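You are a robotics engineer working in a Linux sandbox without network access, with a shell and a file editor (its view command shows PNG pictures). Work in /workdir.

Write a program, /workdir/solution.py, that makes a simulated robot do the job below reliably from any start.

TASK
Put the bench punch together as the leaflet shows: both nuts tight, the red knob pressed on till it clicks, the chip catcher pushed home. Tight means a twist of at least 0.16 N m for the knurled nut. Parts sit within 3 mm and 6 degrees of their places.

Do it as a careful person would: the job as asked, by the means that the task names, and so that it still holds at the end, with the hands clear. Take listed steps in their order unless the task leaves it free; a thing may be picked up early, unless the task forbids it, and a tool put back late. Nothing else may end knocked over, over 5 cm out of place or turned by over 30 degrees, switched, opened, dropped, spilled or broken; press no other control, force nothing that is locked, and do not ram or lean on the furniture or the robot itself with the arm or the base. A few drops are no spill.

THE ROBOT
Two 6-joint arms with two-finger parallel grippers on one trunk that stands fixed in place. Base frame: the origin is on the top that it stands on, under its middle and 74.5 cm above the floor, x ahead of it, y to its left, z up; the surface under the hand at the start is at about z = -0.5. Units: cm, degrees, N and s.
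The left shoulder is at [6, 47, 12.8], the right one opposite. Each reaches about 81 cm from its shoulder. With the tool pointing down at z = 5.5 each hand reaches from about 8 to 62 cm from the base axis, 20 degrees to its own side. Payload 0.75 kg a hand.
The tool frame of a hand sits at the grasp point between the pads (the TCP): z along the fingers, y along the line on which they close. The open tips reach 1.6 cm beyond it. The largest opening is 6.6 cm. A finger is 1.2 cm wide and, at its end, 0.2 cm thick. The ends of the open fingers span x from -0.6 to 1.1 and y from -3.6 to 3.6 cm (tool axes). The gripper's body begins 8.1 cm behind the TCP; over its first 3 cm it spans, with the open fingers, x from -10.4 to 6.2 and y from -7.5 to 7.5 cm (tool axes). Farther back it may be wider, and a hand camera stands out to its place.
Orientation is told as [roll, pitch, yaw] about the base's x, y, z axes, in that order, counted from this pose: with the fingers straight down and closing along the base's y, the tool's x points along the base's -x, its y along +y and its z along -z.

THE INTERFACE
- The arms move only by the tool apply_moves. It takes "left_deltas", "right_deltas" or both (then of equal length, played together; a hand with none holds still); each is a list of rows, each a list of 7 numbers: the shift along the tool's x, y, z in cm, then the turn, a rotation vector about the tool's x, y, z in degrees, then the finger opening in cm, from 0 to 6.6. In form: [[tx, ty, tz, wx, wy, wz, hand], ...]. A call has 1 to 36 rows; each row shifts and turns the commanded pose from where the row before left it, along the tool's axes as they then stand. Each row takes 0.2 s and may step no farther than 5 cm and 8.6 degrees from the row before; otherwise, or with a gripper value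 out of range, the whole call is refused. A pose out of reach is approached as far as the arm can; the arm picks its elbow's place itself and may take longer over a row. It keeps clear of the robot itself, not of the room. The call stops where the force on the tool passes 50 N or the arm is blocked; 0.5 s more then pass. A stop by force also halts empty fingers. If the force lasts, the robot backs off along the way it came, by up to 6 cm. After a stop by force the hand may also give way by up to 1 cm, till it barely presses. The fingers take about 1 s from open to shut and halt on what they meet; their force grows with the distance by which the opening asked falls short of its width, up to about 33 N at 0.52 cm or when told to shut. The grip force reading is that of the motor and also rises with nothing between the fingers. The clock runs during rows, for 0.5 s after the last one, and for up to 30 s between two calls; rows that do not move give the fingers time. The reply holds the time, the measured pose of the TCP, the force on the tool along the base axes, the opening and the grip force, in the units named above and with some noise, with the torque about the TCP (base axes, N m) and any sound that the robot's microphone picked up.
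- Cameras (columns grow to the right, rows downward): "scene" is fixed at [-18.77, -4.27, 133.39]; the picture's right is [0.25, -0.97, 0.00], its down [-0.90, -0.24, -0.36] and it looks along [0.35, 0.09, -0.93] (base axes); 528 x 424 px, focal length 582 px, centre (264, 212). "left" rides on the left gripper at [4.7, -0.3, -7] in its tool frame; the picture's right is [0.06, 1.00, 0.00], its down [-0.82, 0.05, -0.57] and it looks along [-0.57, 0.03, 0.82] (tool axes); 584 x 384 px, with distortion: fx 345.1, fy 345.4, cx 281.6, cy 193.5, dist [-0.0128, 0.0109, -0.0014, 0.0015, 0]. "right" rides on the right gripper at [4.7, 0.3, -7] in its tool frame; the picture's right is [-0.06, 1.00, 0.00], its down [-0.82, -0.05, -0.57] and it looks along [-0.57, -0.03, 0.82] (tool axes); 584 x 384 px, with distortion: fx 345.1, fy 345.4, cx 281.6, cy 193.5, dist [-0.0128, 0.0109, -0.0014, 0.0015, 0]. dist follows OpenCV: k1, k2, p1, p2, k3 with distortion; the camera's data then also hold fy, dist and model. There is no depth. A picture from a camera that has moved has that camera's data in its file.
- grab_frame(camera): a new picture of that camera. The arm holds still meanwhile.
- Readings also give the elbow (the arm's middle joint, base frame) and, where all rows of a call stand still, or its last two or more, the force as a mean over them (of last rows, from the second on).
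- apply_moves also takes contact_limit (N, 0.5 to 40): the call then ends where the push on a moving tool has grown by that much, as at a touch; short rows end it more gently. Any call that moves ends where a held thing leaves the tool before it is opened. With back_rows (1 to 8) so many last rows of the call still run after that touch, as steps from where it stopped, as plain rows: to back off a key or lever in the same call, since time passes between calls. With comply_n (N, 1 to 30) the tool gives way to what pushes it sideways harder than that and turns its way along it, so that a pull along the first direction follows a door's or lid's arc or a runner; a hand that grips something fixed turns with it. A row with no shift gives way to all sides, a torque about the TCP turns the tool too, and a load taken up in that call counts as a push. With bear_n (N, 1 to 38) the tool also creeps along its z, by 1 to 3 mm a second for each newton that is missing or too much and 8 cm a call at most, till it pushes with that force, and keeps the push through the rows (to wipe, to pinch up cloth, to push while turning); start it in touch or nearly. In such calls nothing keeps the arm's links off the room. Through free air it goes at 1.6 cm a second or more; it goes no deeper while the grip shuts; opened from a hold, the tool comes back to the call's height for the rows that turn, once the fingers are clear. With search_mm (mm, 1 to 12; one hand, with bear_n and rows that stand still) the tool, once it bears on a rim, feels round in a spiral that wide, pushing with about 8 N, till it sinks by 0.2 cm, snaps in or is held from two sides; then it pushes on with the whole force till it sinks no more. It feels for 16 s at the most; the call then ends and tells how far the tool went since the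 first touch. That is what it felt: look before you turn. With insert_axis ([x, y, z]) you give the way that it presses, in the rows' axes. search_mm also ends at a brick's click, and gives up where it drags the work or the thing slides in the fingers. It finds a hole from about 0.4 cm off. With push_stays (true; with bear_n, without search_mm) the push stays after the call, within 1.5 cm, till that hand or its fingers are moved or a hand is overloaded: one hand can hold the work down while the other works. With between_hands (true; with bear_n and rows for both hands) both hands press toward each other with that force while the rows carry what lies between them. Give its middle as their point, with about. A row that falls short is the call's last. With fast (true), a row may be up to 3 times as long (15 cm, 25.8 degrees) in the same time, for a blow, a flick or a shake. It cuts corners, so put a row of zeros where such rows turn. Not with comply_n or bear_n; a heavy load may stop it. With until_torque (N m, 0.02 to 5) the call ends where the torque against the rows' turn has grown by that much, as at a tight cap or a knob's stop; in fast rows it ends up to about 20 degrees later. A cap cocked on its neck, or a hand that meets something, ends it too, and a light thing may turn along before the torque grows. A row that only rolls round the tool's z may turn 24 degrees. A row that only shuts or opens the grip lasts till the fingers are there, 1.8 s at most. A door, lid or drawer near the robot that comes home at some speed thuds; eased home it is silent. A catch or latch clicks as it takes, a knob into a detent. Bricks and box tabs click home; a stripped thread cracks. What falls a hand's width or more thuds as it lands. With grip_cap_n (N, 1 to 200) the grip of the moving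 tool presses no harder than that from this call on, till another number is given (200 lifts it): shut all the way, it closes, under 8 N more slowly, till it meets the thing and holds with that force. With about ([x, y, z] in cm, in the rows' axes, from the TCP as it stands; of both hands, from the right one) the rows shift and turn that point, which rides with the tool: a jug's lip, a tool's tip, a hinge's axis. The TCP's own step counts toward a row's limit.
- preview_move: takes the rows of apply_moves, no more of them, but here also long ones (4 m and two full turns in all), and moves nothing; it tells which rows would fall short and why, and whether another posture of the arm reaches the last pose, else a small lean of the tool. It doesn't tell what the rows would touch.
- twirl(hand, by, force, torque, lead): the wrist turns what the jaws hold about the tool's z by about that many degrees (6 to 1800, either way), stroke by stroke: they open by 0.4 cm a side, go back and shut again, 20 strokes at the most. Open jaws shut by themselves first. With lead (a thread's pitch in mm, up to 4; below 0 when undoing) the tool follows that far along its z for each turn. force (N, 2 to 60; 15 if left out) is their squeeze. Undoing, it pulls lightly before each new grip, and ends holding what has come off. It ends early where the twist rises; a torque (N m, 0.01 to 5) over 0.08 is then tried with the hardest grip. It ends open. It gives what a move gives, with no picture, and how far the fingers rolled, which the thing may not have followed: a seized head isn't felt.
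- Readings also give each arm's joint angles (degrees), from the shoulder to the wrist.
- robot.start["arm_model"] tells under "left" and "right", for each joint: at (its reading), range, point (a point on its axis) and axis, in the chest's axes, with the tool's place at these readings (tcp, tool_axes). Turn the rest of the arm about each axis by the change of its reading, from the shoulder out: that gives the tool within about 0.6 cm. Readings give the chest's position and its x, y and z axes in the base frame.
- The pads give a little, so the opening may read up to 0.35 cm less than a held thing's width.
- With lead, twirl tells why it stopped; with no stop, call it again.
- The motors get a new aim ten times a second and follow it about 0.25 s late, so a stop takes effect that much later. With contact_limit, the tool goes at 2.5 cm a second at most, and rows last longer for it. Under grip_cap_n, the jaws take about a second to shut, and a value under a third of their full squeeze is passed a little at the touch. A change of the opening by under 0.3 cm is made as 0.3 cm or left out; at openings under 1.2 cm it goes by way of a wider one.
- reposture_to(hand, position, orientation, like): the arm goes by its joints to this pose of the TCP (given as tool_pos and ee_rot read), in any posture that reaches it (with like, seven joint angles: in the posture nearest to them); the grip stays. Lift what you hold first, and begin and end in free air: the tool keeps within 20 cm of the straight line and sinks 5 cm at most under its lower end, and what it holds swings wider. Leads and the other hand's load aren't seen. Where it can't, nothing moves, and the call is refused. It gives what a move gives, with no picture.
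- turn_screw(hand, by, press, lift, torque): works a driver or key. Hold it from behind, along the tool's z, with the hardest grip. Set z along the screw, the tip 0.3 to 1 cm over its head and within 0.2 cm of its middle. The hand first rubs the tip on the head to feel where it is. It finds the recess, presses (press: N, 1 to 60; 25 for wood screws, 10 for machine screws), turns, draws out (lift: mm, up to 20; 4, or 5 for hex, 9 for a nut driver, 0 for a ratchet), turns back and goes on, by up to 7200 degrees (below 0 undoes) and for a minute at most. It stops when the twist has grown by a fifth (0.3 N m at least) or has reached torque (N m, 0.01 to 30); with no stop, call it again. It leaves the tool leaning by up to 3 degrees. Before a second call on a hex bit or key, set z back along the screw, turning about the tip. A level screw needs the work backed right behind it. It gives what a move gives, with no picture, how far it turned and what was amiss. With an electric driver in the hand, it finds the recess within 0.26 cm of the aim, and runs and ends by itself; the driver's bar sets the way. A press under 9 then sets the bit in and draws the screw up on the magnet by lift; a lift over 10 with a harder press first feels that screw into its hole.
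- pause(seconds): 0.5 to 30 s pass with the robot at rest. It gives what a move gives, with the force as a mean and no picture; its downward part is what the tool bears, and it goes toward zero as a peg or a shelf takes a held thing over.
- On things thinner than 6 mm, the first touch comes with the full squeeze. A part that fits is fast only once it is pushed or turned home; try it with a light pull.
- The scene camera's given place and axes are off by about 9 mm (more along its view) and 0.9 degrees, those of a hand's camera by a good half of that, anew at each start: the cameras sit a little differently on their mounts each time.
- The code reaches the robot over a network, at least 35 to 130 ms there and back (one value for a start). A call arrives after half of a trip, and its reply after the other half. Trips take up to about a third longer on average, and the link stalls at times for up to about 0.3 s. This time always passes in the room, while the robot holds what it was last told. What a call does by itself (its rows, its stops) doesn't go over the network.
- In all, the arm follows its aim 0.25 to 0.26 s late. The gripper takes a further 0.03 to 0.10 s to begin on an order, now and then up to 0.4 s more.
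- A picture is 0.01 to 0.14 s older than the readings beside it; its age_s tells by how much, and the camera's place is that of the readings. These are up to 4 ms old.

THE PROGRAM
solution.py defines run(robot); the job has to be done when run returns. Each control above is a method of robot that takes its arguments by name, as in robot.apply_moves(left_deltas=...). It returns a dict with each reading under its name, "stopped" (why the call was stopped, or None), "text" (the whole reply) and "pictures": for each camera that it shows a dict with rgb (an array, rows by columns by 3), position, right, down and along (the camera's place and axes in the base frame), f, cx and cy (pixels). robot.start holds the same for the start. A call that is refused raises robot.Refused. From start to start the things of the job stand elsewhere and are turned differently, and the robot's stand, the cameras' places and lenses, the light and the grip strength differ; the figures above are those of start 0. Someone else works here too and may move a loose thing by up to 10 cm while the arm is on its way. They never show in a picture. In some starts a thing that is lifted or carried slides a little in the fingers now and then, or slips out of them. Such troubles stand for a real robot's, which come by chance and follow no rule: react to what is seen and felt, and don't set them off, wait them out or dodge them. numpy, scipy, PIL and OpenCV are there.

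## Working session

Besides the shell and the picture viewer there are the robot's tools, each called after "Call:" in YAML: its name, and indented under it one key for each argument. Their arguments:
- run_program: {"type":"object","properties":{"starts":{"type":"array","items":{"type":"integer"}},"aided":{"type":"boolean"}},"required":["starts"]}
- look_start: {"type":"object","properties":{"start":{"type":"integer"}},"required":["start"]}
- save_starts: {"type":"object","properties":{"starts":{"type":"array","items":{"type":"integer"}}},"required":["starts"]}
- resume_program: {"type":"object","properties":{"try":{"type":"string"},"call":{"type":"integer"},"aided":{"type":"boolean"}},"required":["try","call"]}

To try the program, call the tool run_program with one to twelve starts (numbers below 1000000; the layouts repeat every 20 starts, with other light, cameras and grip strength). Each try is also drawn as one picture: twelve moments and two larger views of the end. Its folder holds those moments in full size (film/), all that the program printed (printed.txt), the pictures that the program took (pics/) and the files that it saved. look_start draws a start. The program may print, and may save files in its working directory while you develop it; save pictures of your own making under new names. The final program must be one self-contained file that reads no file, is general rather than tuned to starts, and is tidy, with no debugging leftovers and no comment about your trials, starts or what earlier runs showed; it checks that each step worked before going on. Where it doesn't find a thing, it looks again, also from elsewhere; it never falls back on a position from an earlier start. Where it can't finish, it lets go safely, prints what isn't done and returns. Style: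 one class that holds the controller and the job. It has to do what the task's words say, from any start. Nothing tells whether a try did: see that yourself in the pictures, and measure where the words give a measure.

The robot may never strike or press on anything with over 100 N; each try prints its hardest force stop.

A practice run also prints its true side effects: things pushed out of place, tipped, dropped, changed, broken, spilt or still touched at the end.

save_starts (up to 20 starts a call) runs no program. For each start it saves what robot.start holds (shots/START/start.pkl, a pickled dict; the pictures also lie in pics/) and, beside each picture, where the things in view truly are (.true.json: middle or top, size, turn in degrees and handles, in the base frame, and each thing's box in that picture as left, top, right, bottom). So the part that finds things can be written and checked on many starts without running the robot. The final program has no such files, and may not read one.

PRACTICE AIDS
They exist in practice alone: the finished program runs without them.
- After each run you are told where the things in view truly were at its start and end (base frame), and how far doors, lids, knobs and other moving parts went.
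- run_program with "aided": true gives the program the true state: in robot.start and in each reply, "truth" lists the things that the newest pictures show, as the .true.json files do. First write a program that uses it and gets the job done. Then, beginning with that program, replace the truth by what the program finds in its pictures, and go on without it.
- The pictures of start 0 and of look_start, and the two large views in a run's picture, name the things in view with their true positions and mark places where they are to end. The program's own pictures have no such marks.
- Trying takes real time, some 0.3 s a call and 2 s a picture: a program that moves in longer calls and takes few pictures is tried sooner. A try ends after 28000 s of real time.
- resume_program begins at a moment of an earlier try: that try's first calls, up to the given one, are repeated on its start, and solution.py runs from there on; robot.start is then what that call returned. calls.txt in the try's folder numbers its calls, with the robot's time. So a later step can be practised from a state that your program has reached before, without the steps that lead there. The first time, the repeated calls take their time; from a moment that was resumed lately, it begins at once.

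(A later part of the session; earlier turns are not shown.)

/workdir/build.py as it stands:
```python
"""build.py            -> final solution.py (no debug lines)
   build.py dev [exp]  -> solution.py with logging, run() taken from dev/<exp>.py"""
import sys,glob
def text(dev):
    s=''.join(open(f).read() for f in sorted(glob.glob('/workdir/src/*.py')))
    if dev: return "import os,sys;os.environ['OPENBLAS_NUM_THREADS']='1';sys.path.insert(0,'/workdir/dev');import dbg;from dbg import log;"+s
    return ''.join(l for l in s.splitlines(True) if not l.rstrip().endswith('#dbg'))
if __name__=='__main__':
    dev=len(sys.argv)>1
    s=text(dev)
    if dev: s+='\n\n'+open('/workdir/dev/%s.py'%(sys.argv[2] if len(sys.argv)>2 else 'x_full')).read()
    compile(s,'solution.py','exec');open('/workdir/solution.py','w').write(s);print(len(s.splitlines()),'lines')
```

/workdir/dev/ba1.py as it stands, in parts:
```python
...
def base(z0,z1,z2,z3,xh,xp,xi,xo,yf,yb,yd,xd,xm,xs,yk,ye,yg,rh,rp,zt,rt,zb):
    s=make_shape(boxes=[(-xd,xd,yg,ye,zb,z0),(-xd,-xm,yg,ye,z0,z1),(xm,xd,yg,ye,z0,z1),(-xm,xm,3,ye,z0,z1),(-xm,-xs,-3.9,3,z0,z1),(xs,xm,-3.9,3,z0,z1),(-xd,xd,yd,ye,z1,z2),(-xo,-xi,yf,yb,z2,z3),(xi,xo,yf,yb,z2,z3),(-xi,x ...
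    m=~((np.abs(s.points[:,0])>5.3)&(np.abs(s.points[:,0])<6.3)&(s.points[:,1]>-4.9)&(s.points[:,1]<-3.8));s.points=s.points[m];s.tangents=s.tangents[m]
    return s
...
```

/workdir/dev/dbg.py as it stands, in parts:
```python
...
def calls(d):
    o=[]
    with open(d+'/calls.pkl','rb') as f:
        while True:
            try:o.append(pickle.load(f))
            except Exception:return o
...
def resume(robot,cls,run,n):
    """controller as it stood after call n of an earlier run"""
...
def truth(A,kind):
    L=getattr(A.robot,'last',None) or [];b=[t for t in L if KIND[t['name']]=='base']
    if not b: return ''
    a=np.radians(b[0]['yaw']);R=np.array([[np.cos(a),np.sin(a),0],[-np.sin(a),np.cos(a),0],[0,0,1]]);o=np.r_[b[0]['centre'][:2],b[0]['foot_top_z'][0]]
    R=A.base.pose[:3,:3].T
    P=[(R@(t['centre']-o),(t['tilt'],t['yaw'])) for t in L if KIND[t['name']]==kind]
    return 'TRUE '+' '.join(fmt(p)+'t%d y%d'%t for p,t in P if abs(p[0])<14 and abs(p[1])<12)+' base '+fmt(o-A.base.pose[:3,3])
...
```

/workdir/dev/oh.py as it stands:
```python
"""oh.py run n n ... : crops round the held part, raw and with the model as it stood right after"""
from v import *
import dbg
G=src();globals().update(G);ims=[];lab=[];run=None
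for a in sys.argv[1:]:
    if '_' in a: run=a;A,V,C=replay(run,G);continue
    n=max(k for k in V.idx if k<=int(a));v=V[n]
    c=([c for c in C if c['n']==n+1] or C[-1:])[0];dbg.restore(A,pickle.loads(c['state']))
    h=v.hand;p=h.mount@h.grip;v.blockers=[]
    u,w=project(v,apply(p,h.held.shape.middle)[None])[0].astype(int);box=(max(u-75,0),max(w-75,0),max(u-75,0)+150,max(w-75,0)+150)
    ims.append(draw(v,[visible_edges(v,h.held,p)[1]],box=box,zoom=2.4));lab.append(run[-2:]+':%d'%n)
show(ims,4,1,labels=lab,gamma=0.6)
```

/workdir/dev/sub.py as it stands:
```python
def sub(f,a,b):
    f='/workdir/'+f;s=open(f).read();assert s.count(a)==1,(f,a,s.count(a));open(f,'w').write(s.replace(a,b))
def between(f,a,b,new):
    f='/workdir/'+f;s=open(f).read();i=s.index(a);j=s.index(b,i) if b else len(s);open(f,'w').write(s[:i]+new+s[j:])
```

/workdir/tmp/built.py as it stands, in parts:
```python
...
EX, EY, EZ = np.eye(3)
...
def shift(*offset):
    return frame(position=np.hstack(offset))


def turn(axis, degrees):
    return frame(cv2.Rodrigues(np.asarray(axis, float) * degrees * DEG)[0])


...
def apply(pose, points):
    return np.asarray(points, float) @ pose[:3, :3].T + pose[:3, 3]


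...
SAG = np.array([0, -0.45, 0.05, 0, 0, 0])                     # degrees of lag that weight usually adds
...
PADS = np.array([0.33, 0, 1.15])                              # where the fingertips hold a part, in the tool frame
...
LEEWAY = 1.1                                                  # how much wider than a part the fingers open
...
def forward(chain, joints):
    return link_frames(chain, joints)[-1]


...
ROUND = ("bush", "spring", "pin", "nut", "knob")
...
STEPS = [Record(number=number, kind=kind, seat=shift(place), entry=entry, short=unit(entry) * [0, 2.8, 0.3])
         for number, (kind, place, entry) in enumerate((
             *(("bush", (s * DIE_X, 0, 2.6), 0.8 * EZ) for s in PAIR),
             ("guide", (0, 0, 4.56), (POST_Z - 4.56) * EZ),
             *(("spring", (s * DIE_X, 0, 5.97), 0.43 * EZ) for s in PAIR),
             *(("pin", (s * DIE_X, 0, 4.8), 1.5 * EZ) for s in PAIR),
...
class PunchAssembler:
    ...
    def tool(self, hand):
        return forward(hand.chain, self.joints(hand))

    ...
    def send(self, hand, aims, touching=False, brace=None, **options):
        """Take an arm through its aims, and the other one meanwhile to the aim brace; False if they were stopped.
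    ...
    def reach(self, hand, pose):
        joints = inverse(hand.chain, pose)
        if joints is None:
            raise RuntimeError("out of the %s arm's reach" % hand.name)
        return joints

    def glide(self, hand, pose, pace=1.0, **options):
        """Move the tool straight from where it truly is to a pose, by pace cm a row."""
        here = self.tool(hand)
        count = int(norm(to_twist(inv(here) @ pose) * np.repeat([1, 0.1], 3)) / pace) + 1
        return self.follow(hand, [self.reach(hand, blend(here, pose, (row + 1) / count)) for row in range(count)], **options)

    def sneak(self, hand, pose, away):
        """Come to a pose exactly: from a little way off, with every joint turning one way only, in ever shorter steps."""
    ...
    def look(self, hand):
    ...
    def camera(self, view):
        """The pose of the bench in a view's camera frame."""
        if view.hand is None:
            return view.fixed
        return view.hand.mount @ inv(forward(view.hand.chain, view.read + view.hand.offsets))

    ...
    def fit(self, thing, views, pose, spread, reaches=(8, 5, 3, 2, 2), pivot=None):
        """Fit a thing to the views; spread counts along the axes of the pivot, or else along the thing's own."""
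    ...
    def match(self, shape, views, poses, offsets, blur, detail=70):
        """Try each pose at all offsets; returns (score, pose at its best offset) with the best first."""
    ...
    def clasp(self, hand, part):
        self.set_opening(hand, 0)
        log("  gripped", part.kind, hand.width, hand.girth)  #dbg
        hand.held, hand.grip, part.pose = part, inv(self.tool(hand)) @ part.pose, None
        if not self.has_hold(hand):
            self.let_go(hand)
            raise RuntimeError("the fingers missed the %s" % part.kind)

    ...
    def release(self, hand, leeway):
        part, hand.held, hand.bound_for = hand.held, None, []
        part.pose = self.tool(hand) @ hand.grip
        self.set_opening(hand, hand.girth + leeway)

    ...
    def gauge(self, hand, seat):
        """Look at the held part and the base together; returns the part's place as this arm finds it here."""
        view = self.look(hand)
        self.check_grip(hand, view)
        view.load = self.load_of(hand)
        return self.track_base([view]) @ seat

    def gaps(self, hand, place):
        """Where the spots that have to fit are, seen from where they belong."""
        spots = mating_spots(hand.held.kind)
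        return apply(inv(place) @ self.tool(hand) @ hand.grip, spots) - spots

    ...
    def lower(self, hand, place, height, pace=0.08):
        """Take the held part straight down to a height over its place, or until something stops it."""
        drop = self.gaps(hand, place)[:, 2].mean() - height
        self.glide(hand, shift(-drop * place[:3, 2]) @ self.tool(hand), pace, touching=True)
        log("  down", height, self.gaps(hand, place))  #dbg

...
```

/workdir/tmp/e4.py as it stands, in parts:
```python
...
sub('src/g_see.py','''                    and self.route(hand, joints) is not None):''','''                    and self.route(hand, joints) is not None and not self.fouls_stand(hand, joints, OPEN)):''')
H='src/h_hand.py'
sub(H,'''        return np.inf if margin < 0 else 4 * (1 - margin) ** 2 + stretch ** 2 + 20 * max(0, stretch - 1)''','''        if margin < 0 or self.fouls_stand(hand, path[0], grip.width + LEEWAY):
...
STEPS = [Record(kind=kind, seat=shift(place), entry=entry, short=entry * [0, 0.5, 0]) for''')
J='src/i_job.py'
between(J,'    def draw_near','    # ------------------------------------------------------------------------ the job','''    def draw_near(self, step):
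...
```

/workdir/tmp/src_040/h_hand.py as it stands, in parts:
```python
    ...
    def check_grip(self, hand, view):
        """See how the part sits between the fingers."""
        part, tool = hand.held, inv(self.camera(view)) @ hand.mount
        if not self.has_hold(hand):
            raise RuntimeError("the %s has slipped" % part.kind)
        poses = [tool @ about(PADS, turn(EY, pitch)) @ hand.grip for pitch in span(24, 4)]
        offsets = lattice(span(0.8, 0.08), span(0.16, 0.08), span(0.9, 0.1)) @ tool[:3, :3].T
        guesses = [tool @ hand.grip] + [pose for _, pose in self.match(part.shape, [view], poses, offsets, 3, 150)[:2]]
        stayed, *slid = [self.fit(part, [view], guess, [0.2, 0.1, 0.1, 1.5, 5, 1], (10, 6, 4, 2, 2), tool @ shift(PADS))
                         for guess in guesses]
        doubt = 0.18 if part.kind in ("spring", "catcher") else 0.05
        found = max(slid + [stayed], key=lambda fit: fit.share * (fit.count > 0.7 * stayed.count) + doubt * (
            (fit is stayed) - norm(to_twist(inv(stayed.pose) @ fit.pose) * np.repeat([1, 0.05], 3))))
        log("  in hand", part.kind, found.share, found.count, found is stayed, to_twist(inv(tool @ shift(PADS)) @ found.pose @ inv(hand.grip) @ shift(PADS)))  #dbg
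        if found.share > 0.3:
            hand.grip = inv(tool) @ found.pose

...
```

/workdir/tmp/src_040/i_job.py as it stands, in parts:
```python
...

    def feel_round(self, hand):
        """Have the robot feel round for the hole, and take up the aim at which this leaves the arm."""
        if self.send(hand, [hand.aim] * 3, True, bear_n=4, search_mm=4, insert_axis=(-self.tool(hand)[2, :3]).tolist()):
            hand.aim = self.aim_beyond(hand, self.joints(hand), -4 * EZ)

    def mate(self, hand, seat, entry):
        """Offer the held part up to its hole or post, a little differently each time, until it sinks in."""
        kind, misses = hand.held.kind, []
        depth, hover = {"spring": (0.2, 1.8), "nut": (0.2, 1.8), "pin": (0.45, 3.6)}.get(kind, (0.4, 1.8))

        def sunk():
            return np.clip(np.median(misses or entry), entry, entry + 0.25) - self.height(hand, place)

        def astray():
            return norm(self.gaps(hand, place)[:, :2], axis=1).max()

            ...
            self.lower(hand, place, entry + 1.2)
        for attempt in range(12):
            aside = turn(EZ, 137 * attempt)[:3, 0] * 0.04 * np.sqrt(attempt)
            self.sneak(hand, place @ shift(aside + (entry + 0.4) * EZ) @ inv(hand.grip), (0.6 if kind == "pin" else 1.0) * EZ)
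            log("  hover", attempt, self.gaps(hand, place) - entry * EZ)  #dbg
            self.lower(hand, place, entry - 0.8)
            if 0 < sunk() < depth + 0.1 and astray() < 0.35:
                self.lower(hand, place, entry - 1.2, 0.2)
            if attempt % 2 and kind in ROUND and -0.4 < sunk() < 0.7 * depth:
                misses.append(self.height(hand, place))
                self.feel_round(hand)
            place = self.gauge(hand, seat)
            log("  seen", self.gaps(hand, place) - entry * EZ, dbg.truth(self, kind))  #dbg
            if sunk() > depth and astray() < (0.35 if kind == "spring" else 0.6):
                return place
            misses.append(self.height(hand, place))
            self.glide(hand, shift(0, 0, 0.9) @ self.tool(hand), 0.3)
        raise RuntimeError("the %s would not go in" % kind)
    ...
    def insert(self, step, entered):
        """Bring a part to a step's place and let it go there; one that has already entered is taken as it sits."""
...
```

```bash
cd /workdir && grep -E "in hand .* False" runs/03[7-9]_*/log.txt runs/04*/log.txt | sed 's/log.txt://' | cut -c1-130; grep -hE "in hand" runs/03[7-9]_*/log.txt runs/04*/log.txt | wc -l
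```

```text
runs/037_start46/ 172   372   70   in hand spring 0.75 65.79 False [-0.45 0.16 0.88 0.74 -21.16 -0.02]
runs/037_start48/ 204   469   76   in hand spring 0.82 56.64 False [-0.48 -0.16 0.51 -0.69 -6.77 0.01]
runs/037_start48/ 259   578   91   in hand spring 0.90 79.32 False [-0.20 -0.18 -0.07 0.65 1.03 -0.32]
runs/037_start48/ 384   823  110   in hand pin 0.69 75.37 False [0.09 -0.14 0.09 2.51 9.42 -1.70]
runs/037_start50/ 163   385   76   in hand guide 0.65 81.40 False [0.07 0.00 0.53 0.14 0.57 0.35]
runs/037_start50/ 371   845  105   in hand bar 0.90 145.53 False [0.10 -0.00 0.46 0.35 0.22 -0.28]
runs/039_start52/ 253   528   77   in hand guide 0.60 71.28 False [-0.09 -0.02 0.35 0.28 -0.40 -0.21]
runs/039_start52/ 426   935  105   in hand bar 0.76 66.09 False [-0.05 -0.01 -0.19 0.86 -0.97 0.14]
runs/039_start52/ 727  1574  127   in hand nut 0.79 65.92 False [-0.11 -0.01 0.28 0.23 -2.06 0.00]
runs/039_start54/ 137   298   99   in hand guide 0.71 86.10 False [0.03 0.02 0.29 0.20 1.02 -0.09]
runs/039_start55/ 163   367   69   in hand guide 0.73 133.82 False [-0.01 -0.00 0.50 -0.45 -0.14 -0.32]
runs/039_start55/ 169   378   69   in hand guide 0.71 132.06 False [-0.01 0.00 0.01 -0.40 1.68 0.15]
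runs/039_start55/ 918  1952  137   in hand catcher 0.67 73.97 False [-0.16 -0.07 0.39 1.07 3.09 0.38]
runs/039_start56/ 351   393   78   in hand guide 0.64 140.72 False [-0.05 0.00 0.56 0.74 0.09 -0.20]
runs/039_start57/ 133   288   66   in hand guide 0.75 79.72 False [-0.15 0.05 0.17 0.10 0.22 0.01]
runs/039_start57/ 135   296   67   in hand guide 0.71 79.32 False [-0.15 0.01 0.23 -0.08 1.54 0.11]
runs/039_start57/ 322   683   93   in hand bar 0.90 77.00 False [0.11 0.02 0.05 -0.14 0.65 -0.09]
runs/039_start58/ 246   521   98   in hand guide 0.67 69.83 False [-0.06 0.00 0.23 -0.54 -1.36 0.04]
runs/039_start58/ 273   581  100   in hand guide 0.69 78.78 False [-0.16 0.00 0.31 -0.24 -2.16 -0.15]
runs/039_start58/ 440   954  124   in hand pin 0.63 70.00 False [-0.65 -0.01 0.76 -0.26 6.81 -0.05]
runs/039_start58/ 449   984  126   in hand pin 0.59 58.87 False [-0.09 0.10 -0.01 0.20 -3.90 -0.22]
runs/039_start58/ 454  1001  127   in hand pin 0.50 47.17 False [-0.37 -0.15 0.21 -0.10 3.19 0.02]
runs/040_start61/  87   190   73   in hand bush 0.99 54.22 False [-0.03 0.00 0.04 -0.17 -2.02 -0.01]
runs/040_start61/ 275   639  105   in hand spring 0.87 76.45 False [-0.49 0.08 -0.95 -0.44 6.64 0.22]
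runs/040_start61/ 317   739  108   in hand spring 0.84 76.25 False [0.49 -0.02 0.65 0.15 4.16 -0.09]
runs/040_start61/ 420   942  118   in hand spring 0.91 57.16 False [0.00 0.02 0.81 -0.44 12.57 0.20]
runs/040_start62/ 163   352   62   in hand guide 0.71 105.37 False [-0.07 0.02 0.19 -0.08 -0.90 0.54]
runs/040_start63/ 167   379   58   in hand guide 0.72 140.44 False [-0.20 -0.04 -0.33 0.24 -0.85 -0.34]
runs/040_start63/ 653  1371  103   in hand nut 0.91 73.34 False [-0.30 -0.04 0.16 -0.12 -0.30 0.03]
runs/040_start71/ 549   786  101   in hand pin 0.86 80.97 False [-0.03 -0.00 0.06 -0.09 0.07 0.00]
runs/040_start71/ 827  1380  125   in hand nut 0.77 56.86 False [-0.32 -0.10 0.07 0.28 -20.93 0.02]
runs/040_start71/ 859  1457  126   in hand nut 0.89 72.23 False [-0.06 -0.00 0.11 -0.46 23.12 -0.09]
1136
```

```bash
cd /workdir/dev && sed -i 's/box=(max(u-75,0),max(w-75,0),max(u-75,0)+150,max(w-75,0)+150)/box=(u-85,w-85,170,170)/; s/zoom=2.4/zoom=2.2/' oh.py && python3 oh.py 037_start46 172 037_start48 204 259 261 037_start50 239 040_start69 312 040_start71 486 827
```

```text
Traceback (most recent call last):
  File "/workdir/dev/oh.py", line 10, in <module>
    u,w=project(v,apply(p,h.held.shape.middle)[None])[0].astype(int);box=(u-85,w-85,170,170)
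                          ^^^^^^^^^^^^
AttributeError: 'NoneType' object has no attribute 'shape'
```

View /workdir/tmp/a.png

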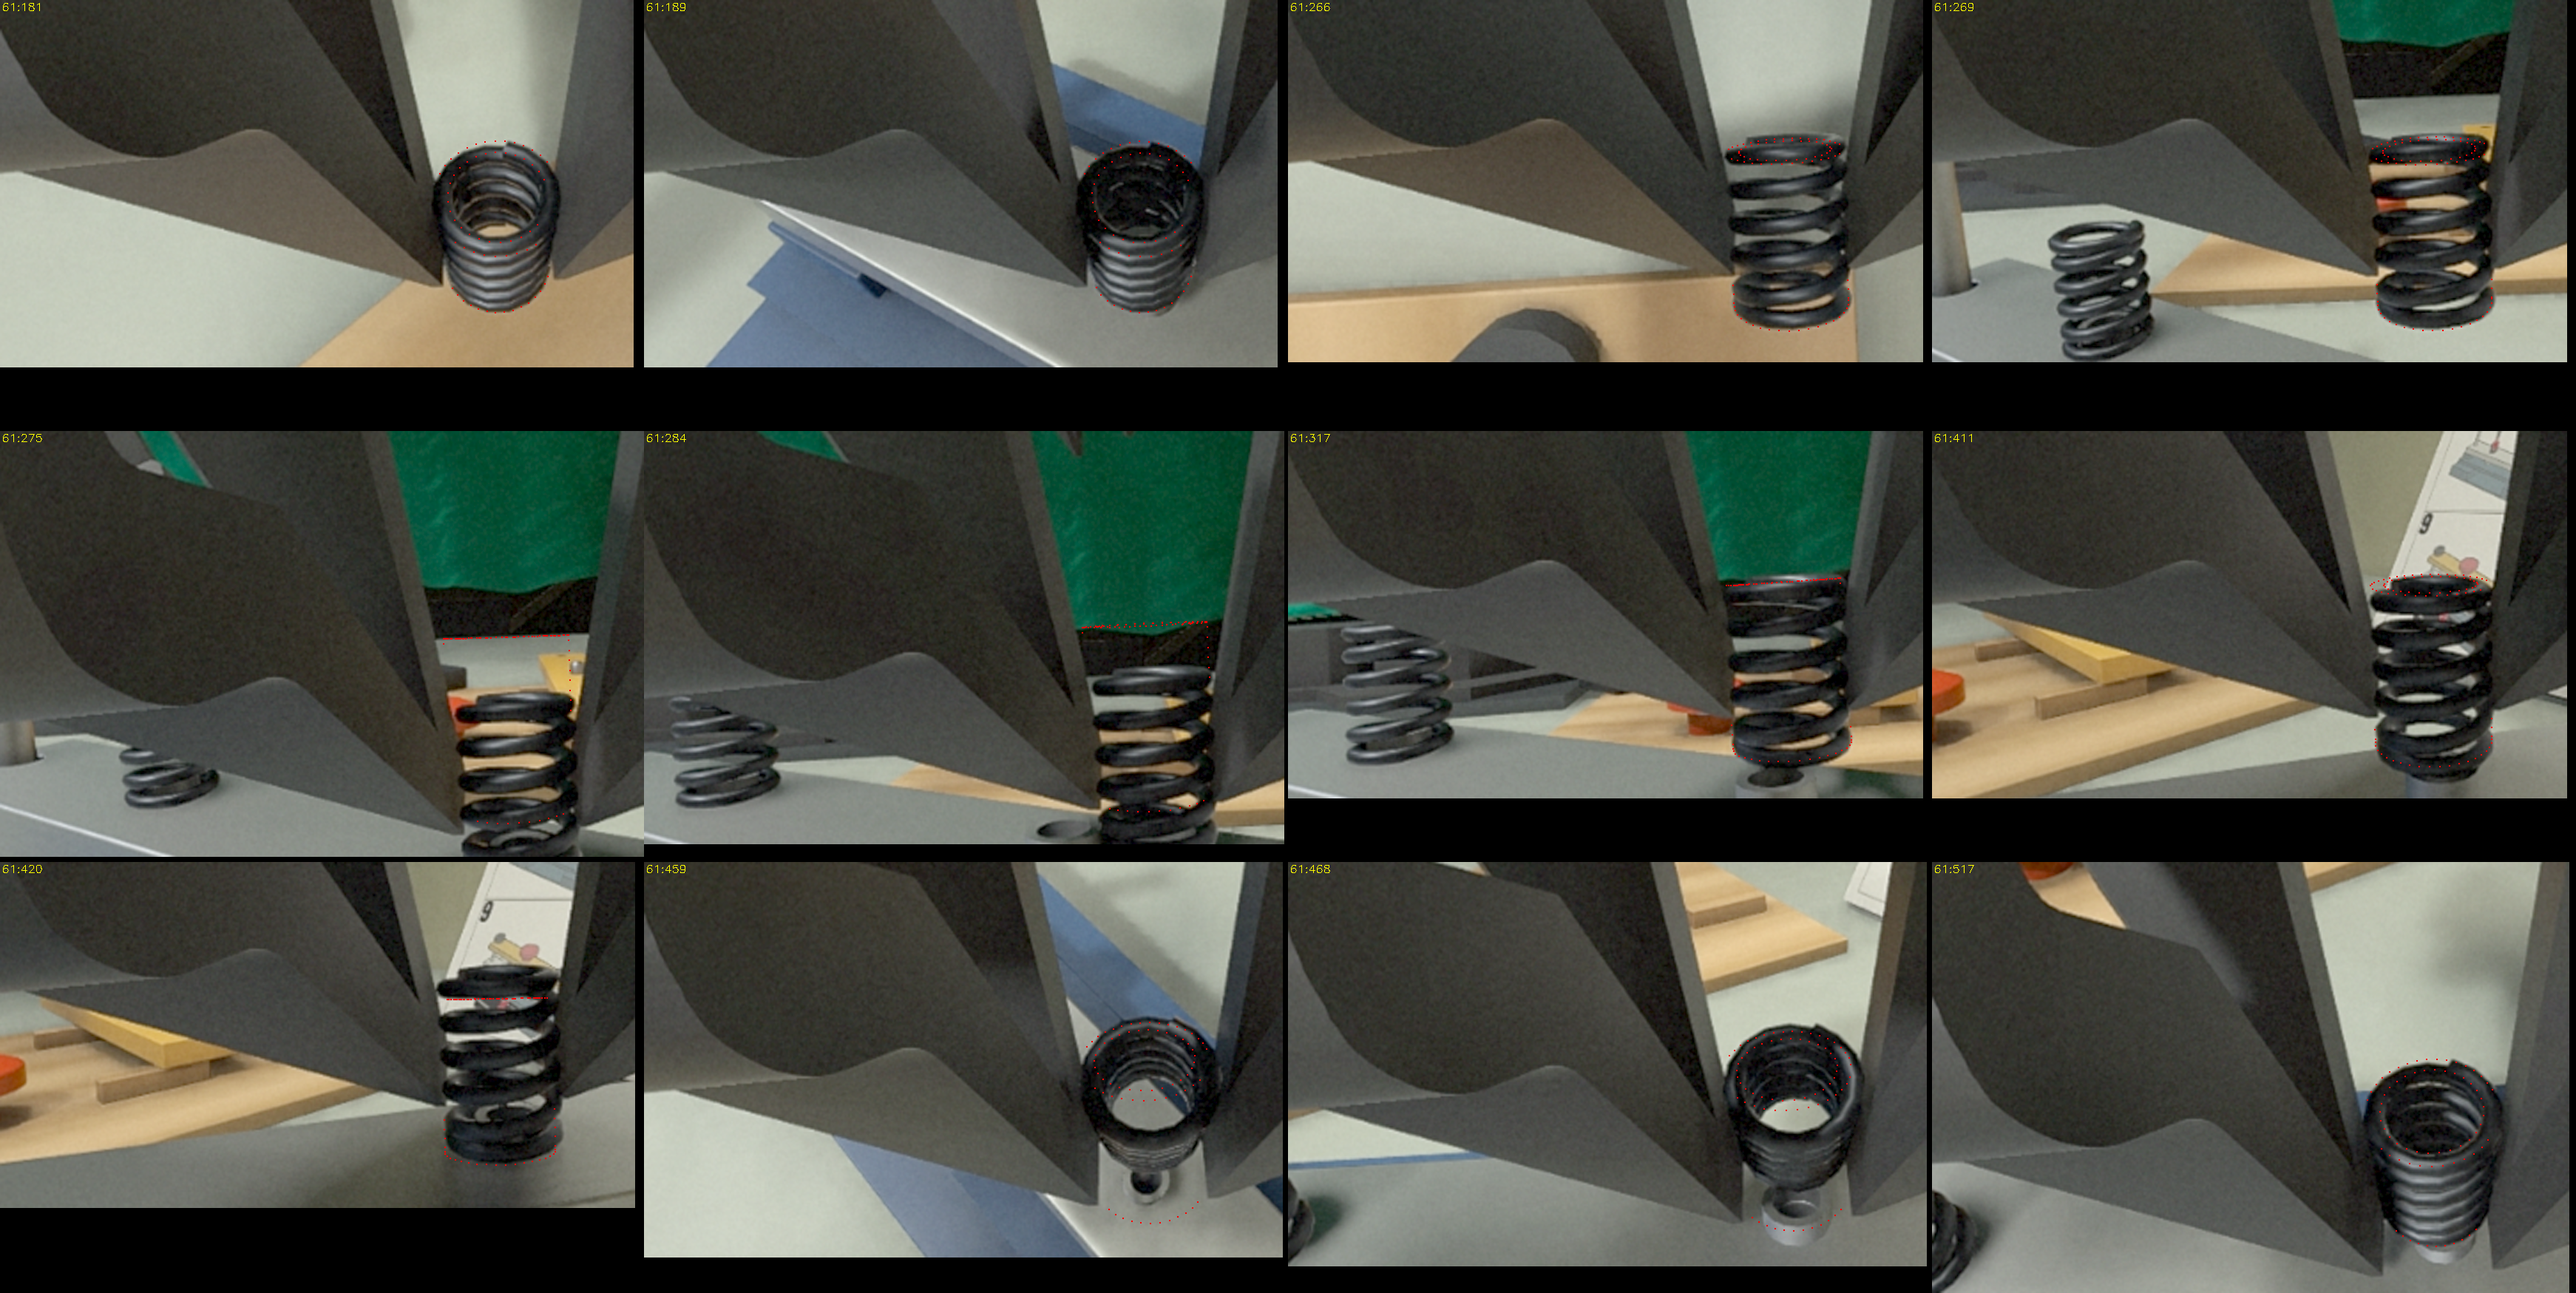

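```bash
cd /workdir && cat > tmp/e.py <<'E'
import sys; sys.path.insert(0,'dev')
from sub import *
f='src/i_job.py'
between(f,'    def feel_round(','    def mate(','''    def feel_round(self, hand):
        """Have the robot feel round for the hole. That leaves its aim unknown, until a stop at a touch resets it."""
        if self.send(hand, [hand.aim] * 3, True, bear_n=4, search_mm=4, insert_axis=(-self.tool(hand)[2, :3]).tolist()):
            self.send(hand, [self.reach(hand, shift(0, 0, -0.1 * row) @ forward(hand.chain, hand.aim)) for row in range(1, 21)],
                      True, contact_limit=0.5)

''')
sub(f,'''            if attempt % 2 and kind in ROUND and -0.4 < sunk() < 0.7 * depth:
''','''            if attempt % 2 and kind in ROUND and sunk() > -0.4 and astray() < 0.7 and (sunk() < 0.7 * depth or astray() > 0.35):
''')
f='src/h_hand.py'
sub(f,'''        """See how the part sits between the fingers."""
''','''        """See how the part sits between the fingers. Rims seen edge on fit any straight edge, so they prove no slide."""
''')
sub(f,'''        guesses = [tool @ hand.grip] + [pose for _, pose in self.match(part.shape, [view], poses, offsets, 3, 150)[:2]]
        stayed, *slid = [self.fit(part, [view], guess, [0.2, 0.1, 0.1, 1.5, 5, 1], (10, 6, 4, 2, 2), tool @ shift(PADS))
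                         for guess in guesses]
''','''        guesses = [pose for _, pose in self.match(part.shape, [view], poses, offsets, 3, 150)
                   if part.kind != "spring" or abs(inv(self.camera(view) @ pose)[2, 3] - part.shape.middle[2]) > 2.4]
        stayed, *slid = [self.fit(part, [view], guess, [0.2, 0.1, 0.1, 1.5, 5, 1], (10, 6, 4, 2, 2), tool @ shift(PADS))
                         for guess in [tool @ hand.grip] + guesses[:2]]
''')
E
python3 tmp/e.py; cat dev/x_one.py; grep -n -A14 "^def resume" dev/dbg.py; sed -n 194,198p runs/040_start61/calls.txt | cut -c1-200; python3 - <<'E'
import sys;sys.path.insert(0,'/workdir/dev')
import dbg
C=dbg.calls('/workdir/runs/040_start61');print([c for c in C if c['n']==196][0]['reply']['text'][:900])
E
```

```text
import traceback
def run(robot):
    A=dbg.resume(robot,PunchAssembler,'037_start51',208);A.home=A.base.pose
    try:
        p=min(A.lying('spring'),key=lambda p:norm(p.pose[:3,3]-A.base.pose[:3,3]));A.confirm(p,STEPS[3]);A.tick_off(STEPS[3],p)
        t=A.tick_off
        def tick(s,p): t(s,p);raise KeyboardInterrupt
        A.tick_off=tick;A.work()
    except KeyboardInterrupt: pass
    except Exception: log(traceback.format_exc());print('EXC')
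47:def resume(robot,cls,run,n):
48-    """controller as it stood after call n of an earlier run"""
49-    C=calls('/workdir/runs/'+run);now=robot.start
50-    first=C[0].get('first') or C[0]['reply']
51-    spy=Spy(robot,first);spy.start=first;A=cls(spy)
52-    c=([c for c in C if c['n']==n+1] or C[-1:])[0];restore(A,pickle.loads(c['state']))
53-    for h,d in zip(A.hands,pickle.loads([c for c in C if c['n']==n][0]['state'])['hands']): h.aim,h.play,h.opening=d['aim'],d['play'],d['opening']
54-    A.take_readings([c for c in C if c['n']<=n and 'left_tool_pos' in c['reply']][-1]['reply']);_S['A']=A;_S['n']=n
55-    return A
56-def truth(A,kind):
57-    L=getattr(A.robot,'last',None) or [];b=[t for t in L if KIND[t['name']]=='base']
58-    if not b: return ''
59-    a=np.radians(b[0]['yaw']);R=np.array([[np.cos(a),np.sin(a),0],[-np.sin(a),np.cos(a),0],[0,0,1]]);o=np.r_[b[0]['centre'][:2],b[0]['foot_top_z'][0]]
60-    R=A.base.pose[:3,:3].T
61-    P=[(R@(t['centre']-o),(t['tilt'],t['yaw'])) for t in L if KIND[t['name']]==kind]
194 429.0 s apply_moves
195 432.2 s apply_moves
196 449.0 s apply_moves
197 449.1 s grab_frame
198 450.8 s apply_moves
time: 449.0
left_tool_pos: [31.23, 53.2, 26.6]
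left_ee_rot: [3.0, -5.9, -5.0]
left_wrist_force: [3.8, 0.4, 1.4]
left_mean force: [3.95, -0.32, 1.75]
left_moment: [-0.02, -0.04, 0.1]
left_width: 6.57
left_finger_force: 0.0
left_joint angles: [-13.0, -22.6, 0.0, 105.6, -1.0, 90.5, -18.0]
left_elbow: [0.1, 45.58, 42.81]
right_tool_pos: [22.14, 4.94, 7.69]
right_ee_rot: [-0.8, -1.4, 84.7]
right_wrist_force: [-2.5, -21.1, 8.7]
right_mean force: [1.06, -0.95, 6.75]
right_moment: [-0.07, 0.03, 0.15]
right_width: 1.6
right_finger_force: 20.6
right_joint angles: [72.9, 40.9, 0.0, 56.6, -0.5, 81.0, -11.7]
right_elbow: [13.1, -23.91, 31.59]
right joints allow a turn about the tool's z of: [180.0, -160.0]
the right tool went since the first touch: [-0.04, 0.07, -0.36]
chest position: [-0.01, -0.01, 12.79]
chest axes: [[1.0, 0.0, 0.0001], [0.0, 1.0, 0.0], [-0.0001, 0.0, 1.0]]
```

```bash
cd /workdir && cat > dev/x_feel.py <<'E'
import traceback
def run(robot):
    A=dbg.resume(robot,PunchAssembler,'040_start61',195);A.home=A.base.pose
    try:
        h=A.hands[1];step=STEPS[3];part=h.held
        for k in range(5):
            A.feel_round(h);T=A.tool(h)
            log('force',np.array(A.reply['right_wrist_force']))
            place=A.gauge(h,step.seat);log('seen',A.gaps(h,place),dbg.truth(A,'spring'))
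            A.release(h,LEEWAY);log('release',apply(inv(T)@A.tool(h),PADS)-PADS)
            A.glide(h,A.tool(h)@shift(0,0,-3),0.5);log('back',apply(inv(T)@A.tool(h),PADS)-PADS,h.sag-SAG)
            A.look(h);log('after',dbg.truth(A,'spring'))
            A.sneak(h,T,1.5*EZ);A.clasp(h,part);A.glide(h,shift(0,0,1.5)@A.tool(h),0.3);place=A.gauge(h,step.seat)
            A.sneak(h,place@shift(turn(EZ,137*k)[:3,0]*0.2+0.83*EZ)@inv(h.grip),EZ);A.lower(h,place,-0.37)
    except Exception: log(traceback.format_exc());print('EXC')
E
python3 build.py dev x_feel
```

```text
1941 lines
```

Call:
resume_program:
  try: "040_start61"
  call: 195
  aided: true

```text
start 61: the program ran to its end; ended at 649 s after 93 calls; force stops 0; side effects: pp spring0 is still touched; picture: runs/041_start61/film.png
truly, at the start (base frame, cm): bench punch base middle [26.3, 1.4, 5.0], turned -33.0 degrees; chip catcher middle [22.2, 42.2, 0.7], turned -142.0 degrees; guide block middle [46.1, 35.6, 1.2], turned -80.0 degrees; press bar middle [36.8, 33.5, 1.9], turned -93.0 degrees; die bush middle [25.9, -12.8, 0.0], turned -5.0 degrees; punch spring middle [30.5, -17.1, 1.0], turned 34.0 degrees; cutter pin middle [39.1, -15.9, 2.2], turned 150.0 degrees; die bush middle [39.0, -24.7, 0.7], turned -88.0 degrees; punch spring middle [14.5, -14.5, -0.2], turned -95.0 degrees; cutter pin middle [28.9, -30.1, 2.2], turned -131.0 degrees; knurled nut middle [17.6, -20.0, 0.5], turned 89.0 degrees; knurled nut middle [21.1, -29.9, 0.5], turned -54.0 degrees; palm knob middle [27.5, 24.2, 1.2], turned -58.0 degrees; punch bar board middle [32.4, 29.5, -0.1], turned -95.0 degrees; punch parts board middle [29.3, -22.9, 0.8], turned -95.0 degrees; punch leaflet middle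 [57.5, -0.3, 12.3], turned -92.0 degrees
truly, at the end (base frame, cm): bench punch base middle [26.3, 1.4, 5.0], turned -33.0 degrees; chip catcher middle [22.2, 42.2, 0.7], turned -142.0 degrees; guide block middle [26.3, 1.5, 4.5], turned -34.0 degrees; press bar middle [36.8, 33.5, 1.9], turned -93.0 degrees; die bush middle [29.6, -0.8, 2.5], turned -26.0 degrees; punch spring middle [22.5, 4.4, 6.8], turned 63.0 degrees; cutter pin middle [39.1, -15.9, 2.2], turned 150.0 degrees; die bush middle [23.0, 3.5, 2.5], turned 76.0 degrees; punch spring middle [14.5, -14.5, -0.2], turned -95.0 degrees; cutter pin middle [28.9, -30.1, 2.2], turned -131.0 degrees; knurled nut middle [17.6, -20.0, 0.5], turned 89.0 degrees; knurled nut middle [21.1, -29.9, 0.5], turned -54.0 degrees; palm knob middle [27.5, 24.2, 1.2], turned -58.0 degrees; punch parts board middle [29.3, -22.9, 0.8], turned -95.0 degrees; punch bar board middle [32.4, 29.5, -0.1], turned -95.0 degrees; punch leaflet middle [57.5, -0.3, 12.3], turned -92.0 degrees
```

```bash
cd /workdir && cat runs/041*/log.txt | grep -vE "sneak|preview|trace|spot" | sed -E 's/; the commanded pose is now the measured one//g' | cut -c1-190
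```

```text
 196   432    1   >> apply_moves None the right tool went since the first touch: [-0.17, -0.11, -0.37]
 197   449    1   >> apply_moves stopped in row 3 (right hand): the force on the tool changed by as much as was asked; the commanded pose now lies on the row's line, as far along as the tool
 197   450    1 force [0.80 3.40 3.40]
 198   450    1   in hand spring 0.72 46.36 True [-0.02 0.00 0.03 0.37 0.61 0.00]
 198   450    1   base 0.81 184.34 True [-0.03 -0.03 0.02 0.32 0.06 -0.27]
 198   450    1 seen [-0.06 -0.01 0.09] TRUE [-4.19 -0.05 7.20]t1 y72 base [0.53 0.24 0.01]
 199   452    1 release [-0.08 -0.02 0.00]
 200   454    1 back [0.07 0.01 -3.13] [0.07 0.33 -0.33 -0.25 0.15 0.16]
 201   454    1 after TRUE [-4.13 -0.14 7.20]t0 y72 base [0.53 0.24 0.01]
 206   463    1   gripped spring 1.60 1.64
 208   464    1   in hand spring 0.57 39.97 True [0.01 -0.05 0.06 0.58 2.85 0.03]
 208   464    2   base 0.80 212.70 True [0.03 0.01 0.03 0.41 0.09 -0.02]
 213   476    2   down -0.37 [0.01 0.09 0.43]
 214   476    2   >> apply_moves None the right tool went since the first touch: [0.03, -0.22, -0.4]
 215   493    2   >> apply_moves stopped in row 2 (right hand): the force on the tool changed by as much as was asked; the commanded pose now lies on the row's line, as far along as the tool
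 215   494    2 force [2.30 6.20 2.10]
 216   494    2   in hand spring 0.50 34.29 True [0.01 -0.03 0.02 -0.55 0.51 0.02]
 216   494    2   base 0.85 183.39 True [0.01 -0.01 0.02 0.34 0.04 0.01]
 216   494    2 seen [0.17 -0.03 0.00] TRUE [-3.85 -0.19 7.30]t3 y74 base [0.50 0.27 0.01]
 217   496    2 release [0.00 0.06 0.00]
 218   498    2 back [0.16 0.16 -3.21] [-0.04 0.34 -0.19 -0.10 -0.41 0.02]
 219   498    2 after TRUE [-3.91 -0.11 7.20]t0 y74 base [0.50 0.27 0.01]
 224   506    2   gripped spring 1.56 1.64
 226   508    3   in hand spring 0.50 32.28 True [-0.06 0.07 -0.02 -0.72 0.48 -0.03]
 226   508    3   base 0.83 197.66 True [-0.01 0.01 0.02 0.37 -0.00 -0.01]
 231   518    3   down -0.37 [-0.21 0.15 0.40]
 232   518    3   >> apply_moves None the right tool went since the first touch: [-0.39, 0.83, -0.01]
 233   530    3   >> apply_moves stopped in row 2 (right hand): the force on the tool changed by as much as was asked; the commanded pose now lies on the row's line, as far along as the tool
 233   531    3 force [1.60 5.70 1.40]
 234   531    3   in hand spring 0.60 39.29 True [0.00 0.01 -0.05 0.38 0.69 -0.01]
 234   531    3   base 0.62 151.43 True [0.01 0.05 0.00 -0.71 0.18 0.06]
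 234   531    3 seen [-1.07 0.57 0.47] TRUE [-5.13 0.64 7.60]t2 y72 base [0.46 0.21 0.01]
 235   533    3 release [0.03 0.03 0.01]
 236   535    3 back [0.16 -0.00 -3.10] [0.01 0.23 -0.24 -0.05 -0.21 -0.01]
 237   535    4 after TRUE [-5.36 0.97 7.20]t0 y78 base [0.46 0.21 0.01]
 242   543    4   gripped spring 1.56 1.64
 244   546    4   in hand spring 0.58 37.22 True [-0.20 0.07 0.02 -1.31 -6.74 0.00]
 244   546    4   base 0.65 157.17 True [0.02 -0.02 -0.00 -0.60 0.22 -0.03]
 249   557    4   down -0.37 [-0.07 -0.11 0.55]
 250   557    4   >> apply_moves None the right tool went since the first touch: [-0.08, -0.49, -0.1]
 251   574    4   >> apply_moves stopped in row 3 (right hand): the force on the tool changed by as much as was asked; the commanded pose now lies on the row's line, as far along as the tool
 251   575    4 force [1.40 5.10 3.50]
 252   575    4   in hand spring 0.62 38.99 True [-0.11 0.02 0.00 0.11 -6.25 -0.00]
 252   575    5   base 0.80 194.52 True [-0.08 -0.05 0.01 0.33 0.03 -0.03]
 252   575    5 seen [0.12 -0.20 0.50] TRUE [-4.08 -0.22 7.30]t2 y78 base [0.55 0.24 0.01]
 253   577    5 release [-0.05 -0.02 -0.03]
 254   579    5 back [0.07 -0.01 -3.27] [0.03 0.24 0.10 -0.03 -0.24 -0.16]
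 255   579    5 after TRUE [-4.08 -0.22 7.20]t0 y77 base [0.55 0.24 0.01]
 260   587    5   gripped spring 1.33 1.64
 262   589    5   in hand spring 0.51 30.15 True [-0.08 0.06 -0.03 -0.02 -0.76 -0.10]
 262   589    5   base 0.78 238.05 True [0.04 0.04 -0.02 0.32 0.18 0.09]
 268   602    5   down -0.37 [0.29 0.21 0.96]
 269   602    5   >> apply_moves None the right tool went since the first touch: [0.68, -0.73, -0.03]
 270   617    5   >> apply_moves stopped in row 3 (right hand): the force on the tool changed by as much as was asked; the commanded pose now lies on the row's line, as far along as the tool
 270   618    5 force [1.40 2.40 3.40]
 271   618    5   in hand spring 0.55 29.80 True [-0.20 0.01 0.00 0.49 -6.48 0.03]
 271   618    6   base 0.69 192.76 True [-0.03 -0.05 0.04 0.35 -0.08 -0.19]
 271   618    6 seen [1.20 0.17 1.00] TRUE [-3.05 0.22 7.60]t1 y69 base [0.55 0.25 0.01]
 272   620    6 release [-0.04 -0.02 0.00]
 273   622    6 back [-0.02 -0.11 -3.18] [0.19 -0.32 0.96 -0.17 -0.59 0.02]
 274   622    6 after TRUE [-2.83 0.25 7.40]t16 y71 base [0.55 0.25 0.01]
 280   632    6   gripped spring 1.22 1.64
 282   634    6   in hand spring 0.44 22.62 True [0.09 0.01 0.01 -0.04 0.47 -0.03]
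 282   634    6   base 0.63 192.91 True [0.01 0.02 0.02 -0.07 -0.05 0.20]
 288   648    6   down -0.37 [-0.26 0.11 1.39]
```

```bash
cd /workdir/dev && python3 oh.py 041_start61 198 208 226 234 244 252 262 271
```

```text
Traceback (most recent call last):
  File "/workdir/dev/oh.py", line 10, in <module>
    u,w=project(v,apply(p,h.held.shape.middle)[None])[0].astype(int);box=(u-85,w-85,170,170)
                          ^^^^^^^^^^^^
AttributeError: 'NoneType' object has no attribute 'shape'
```

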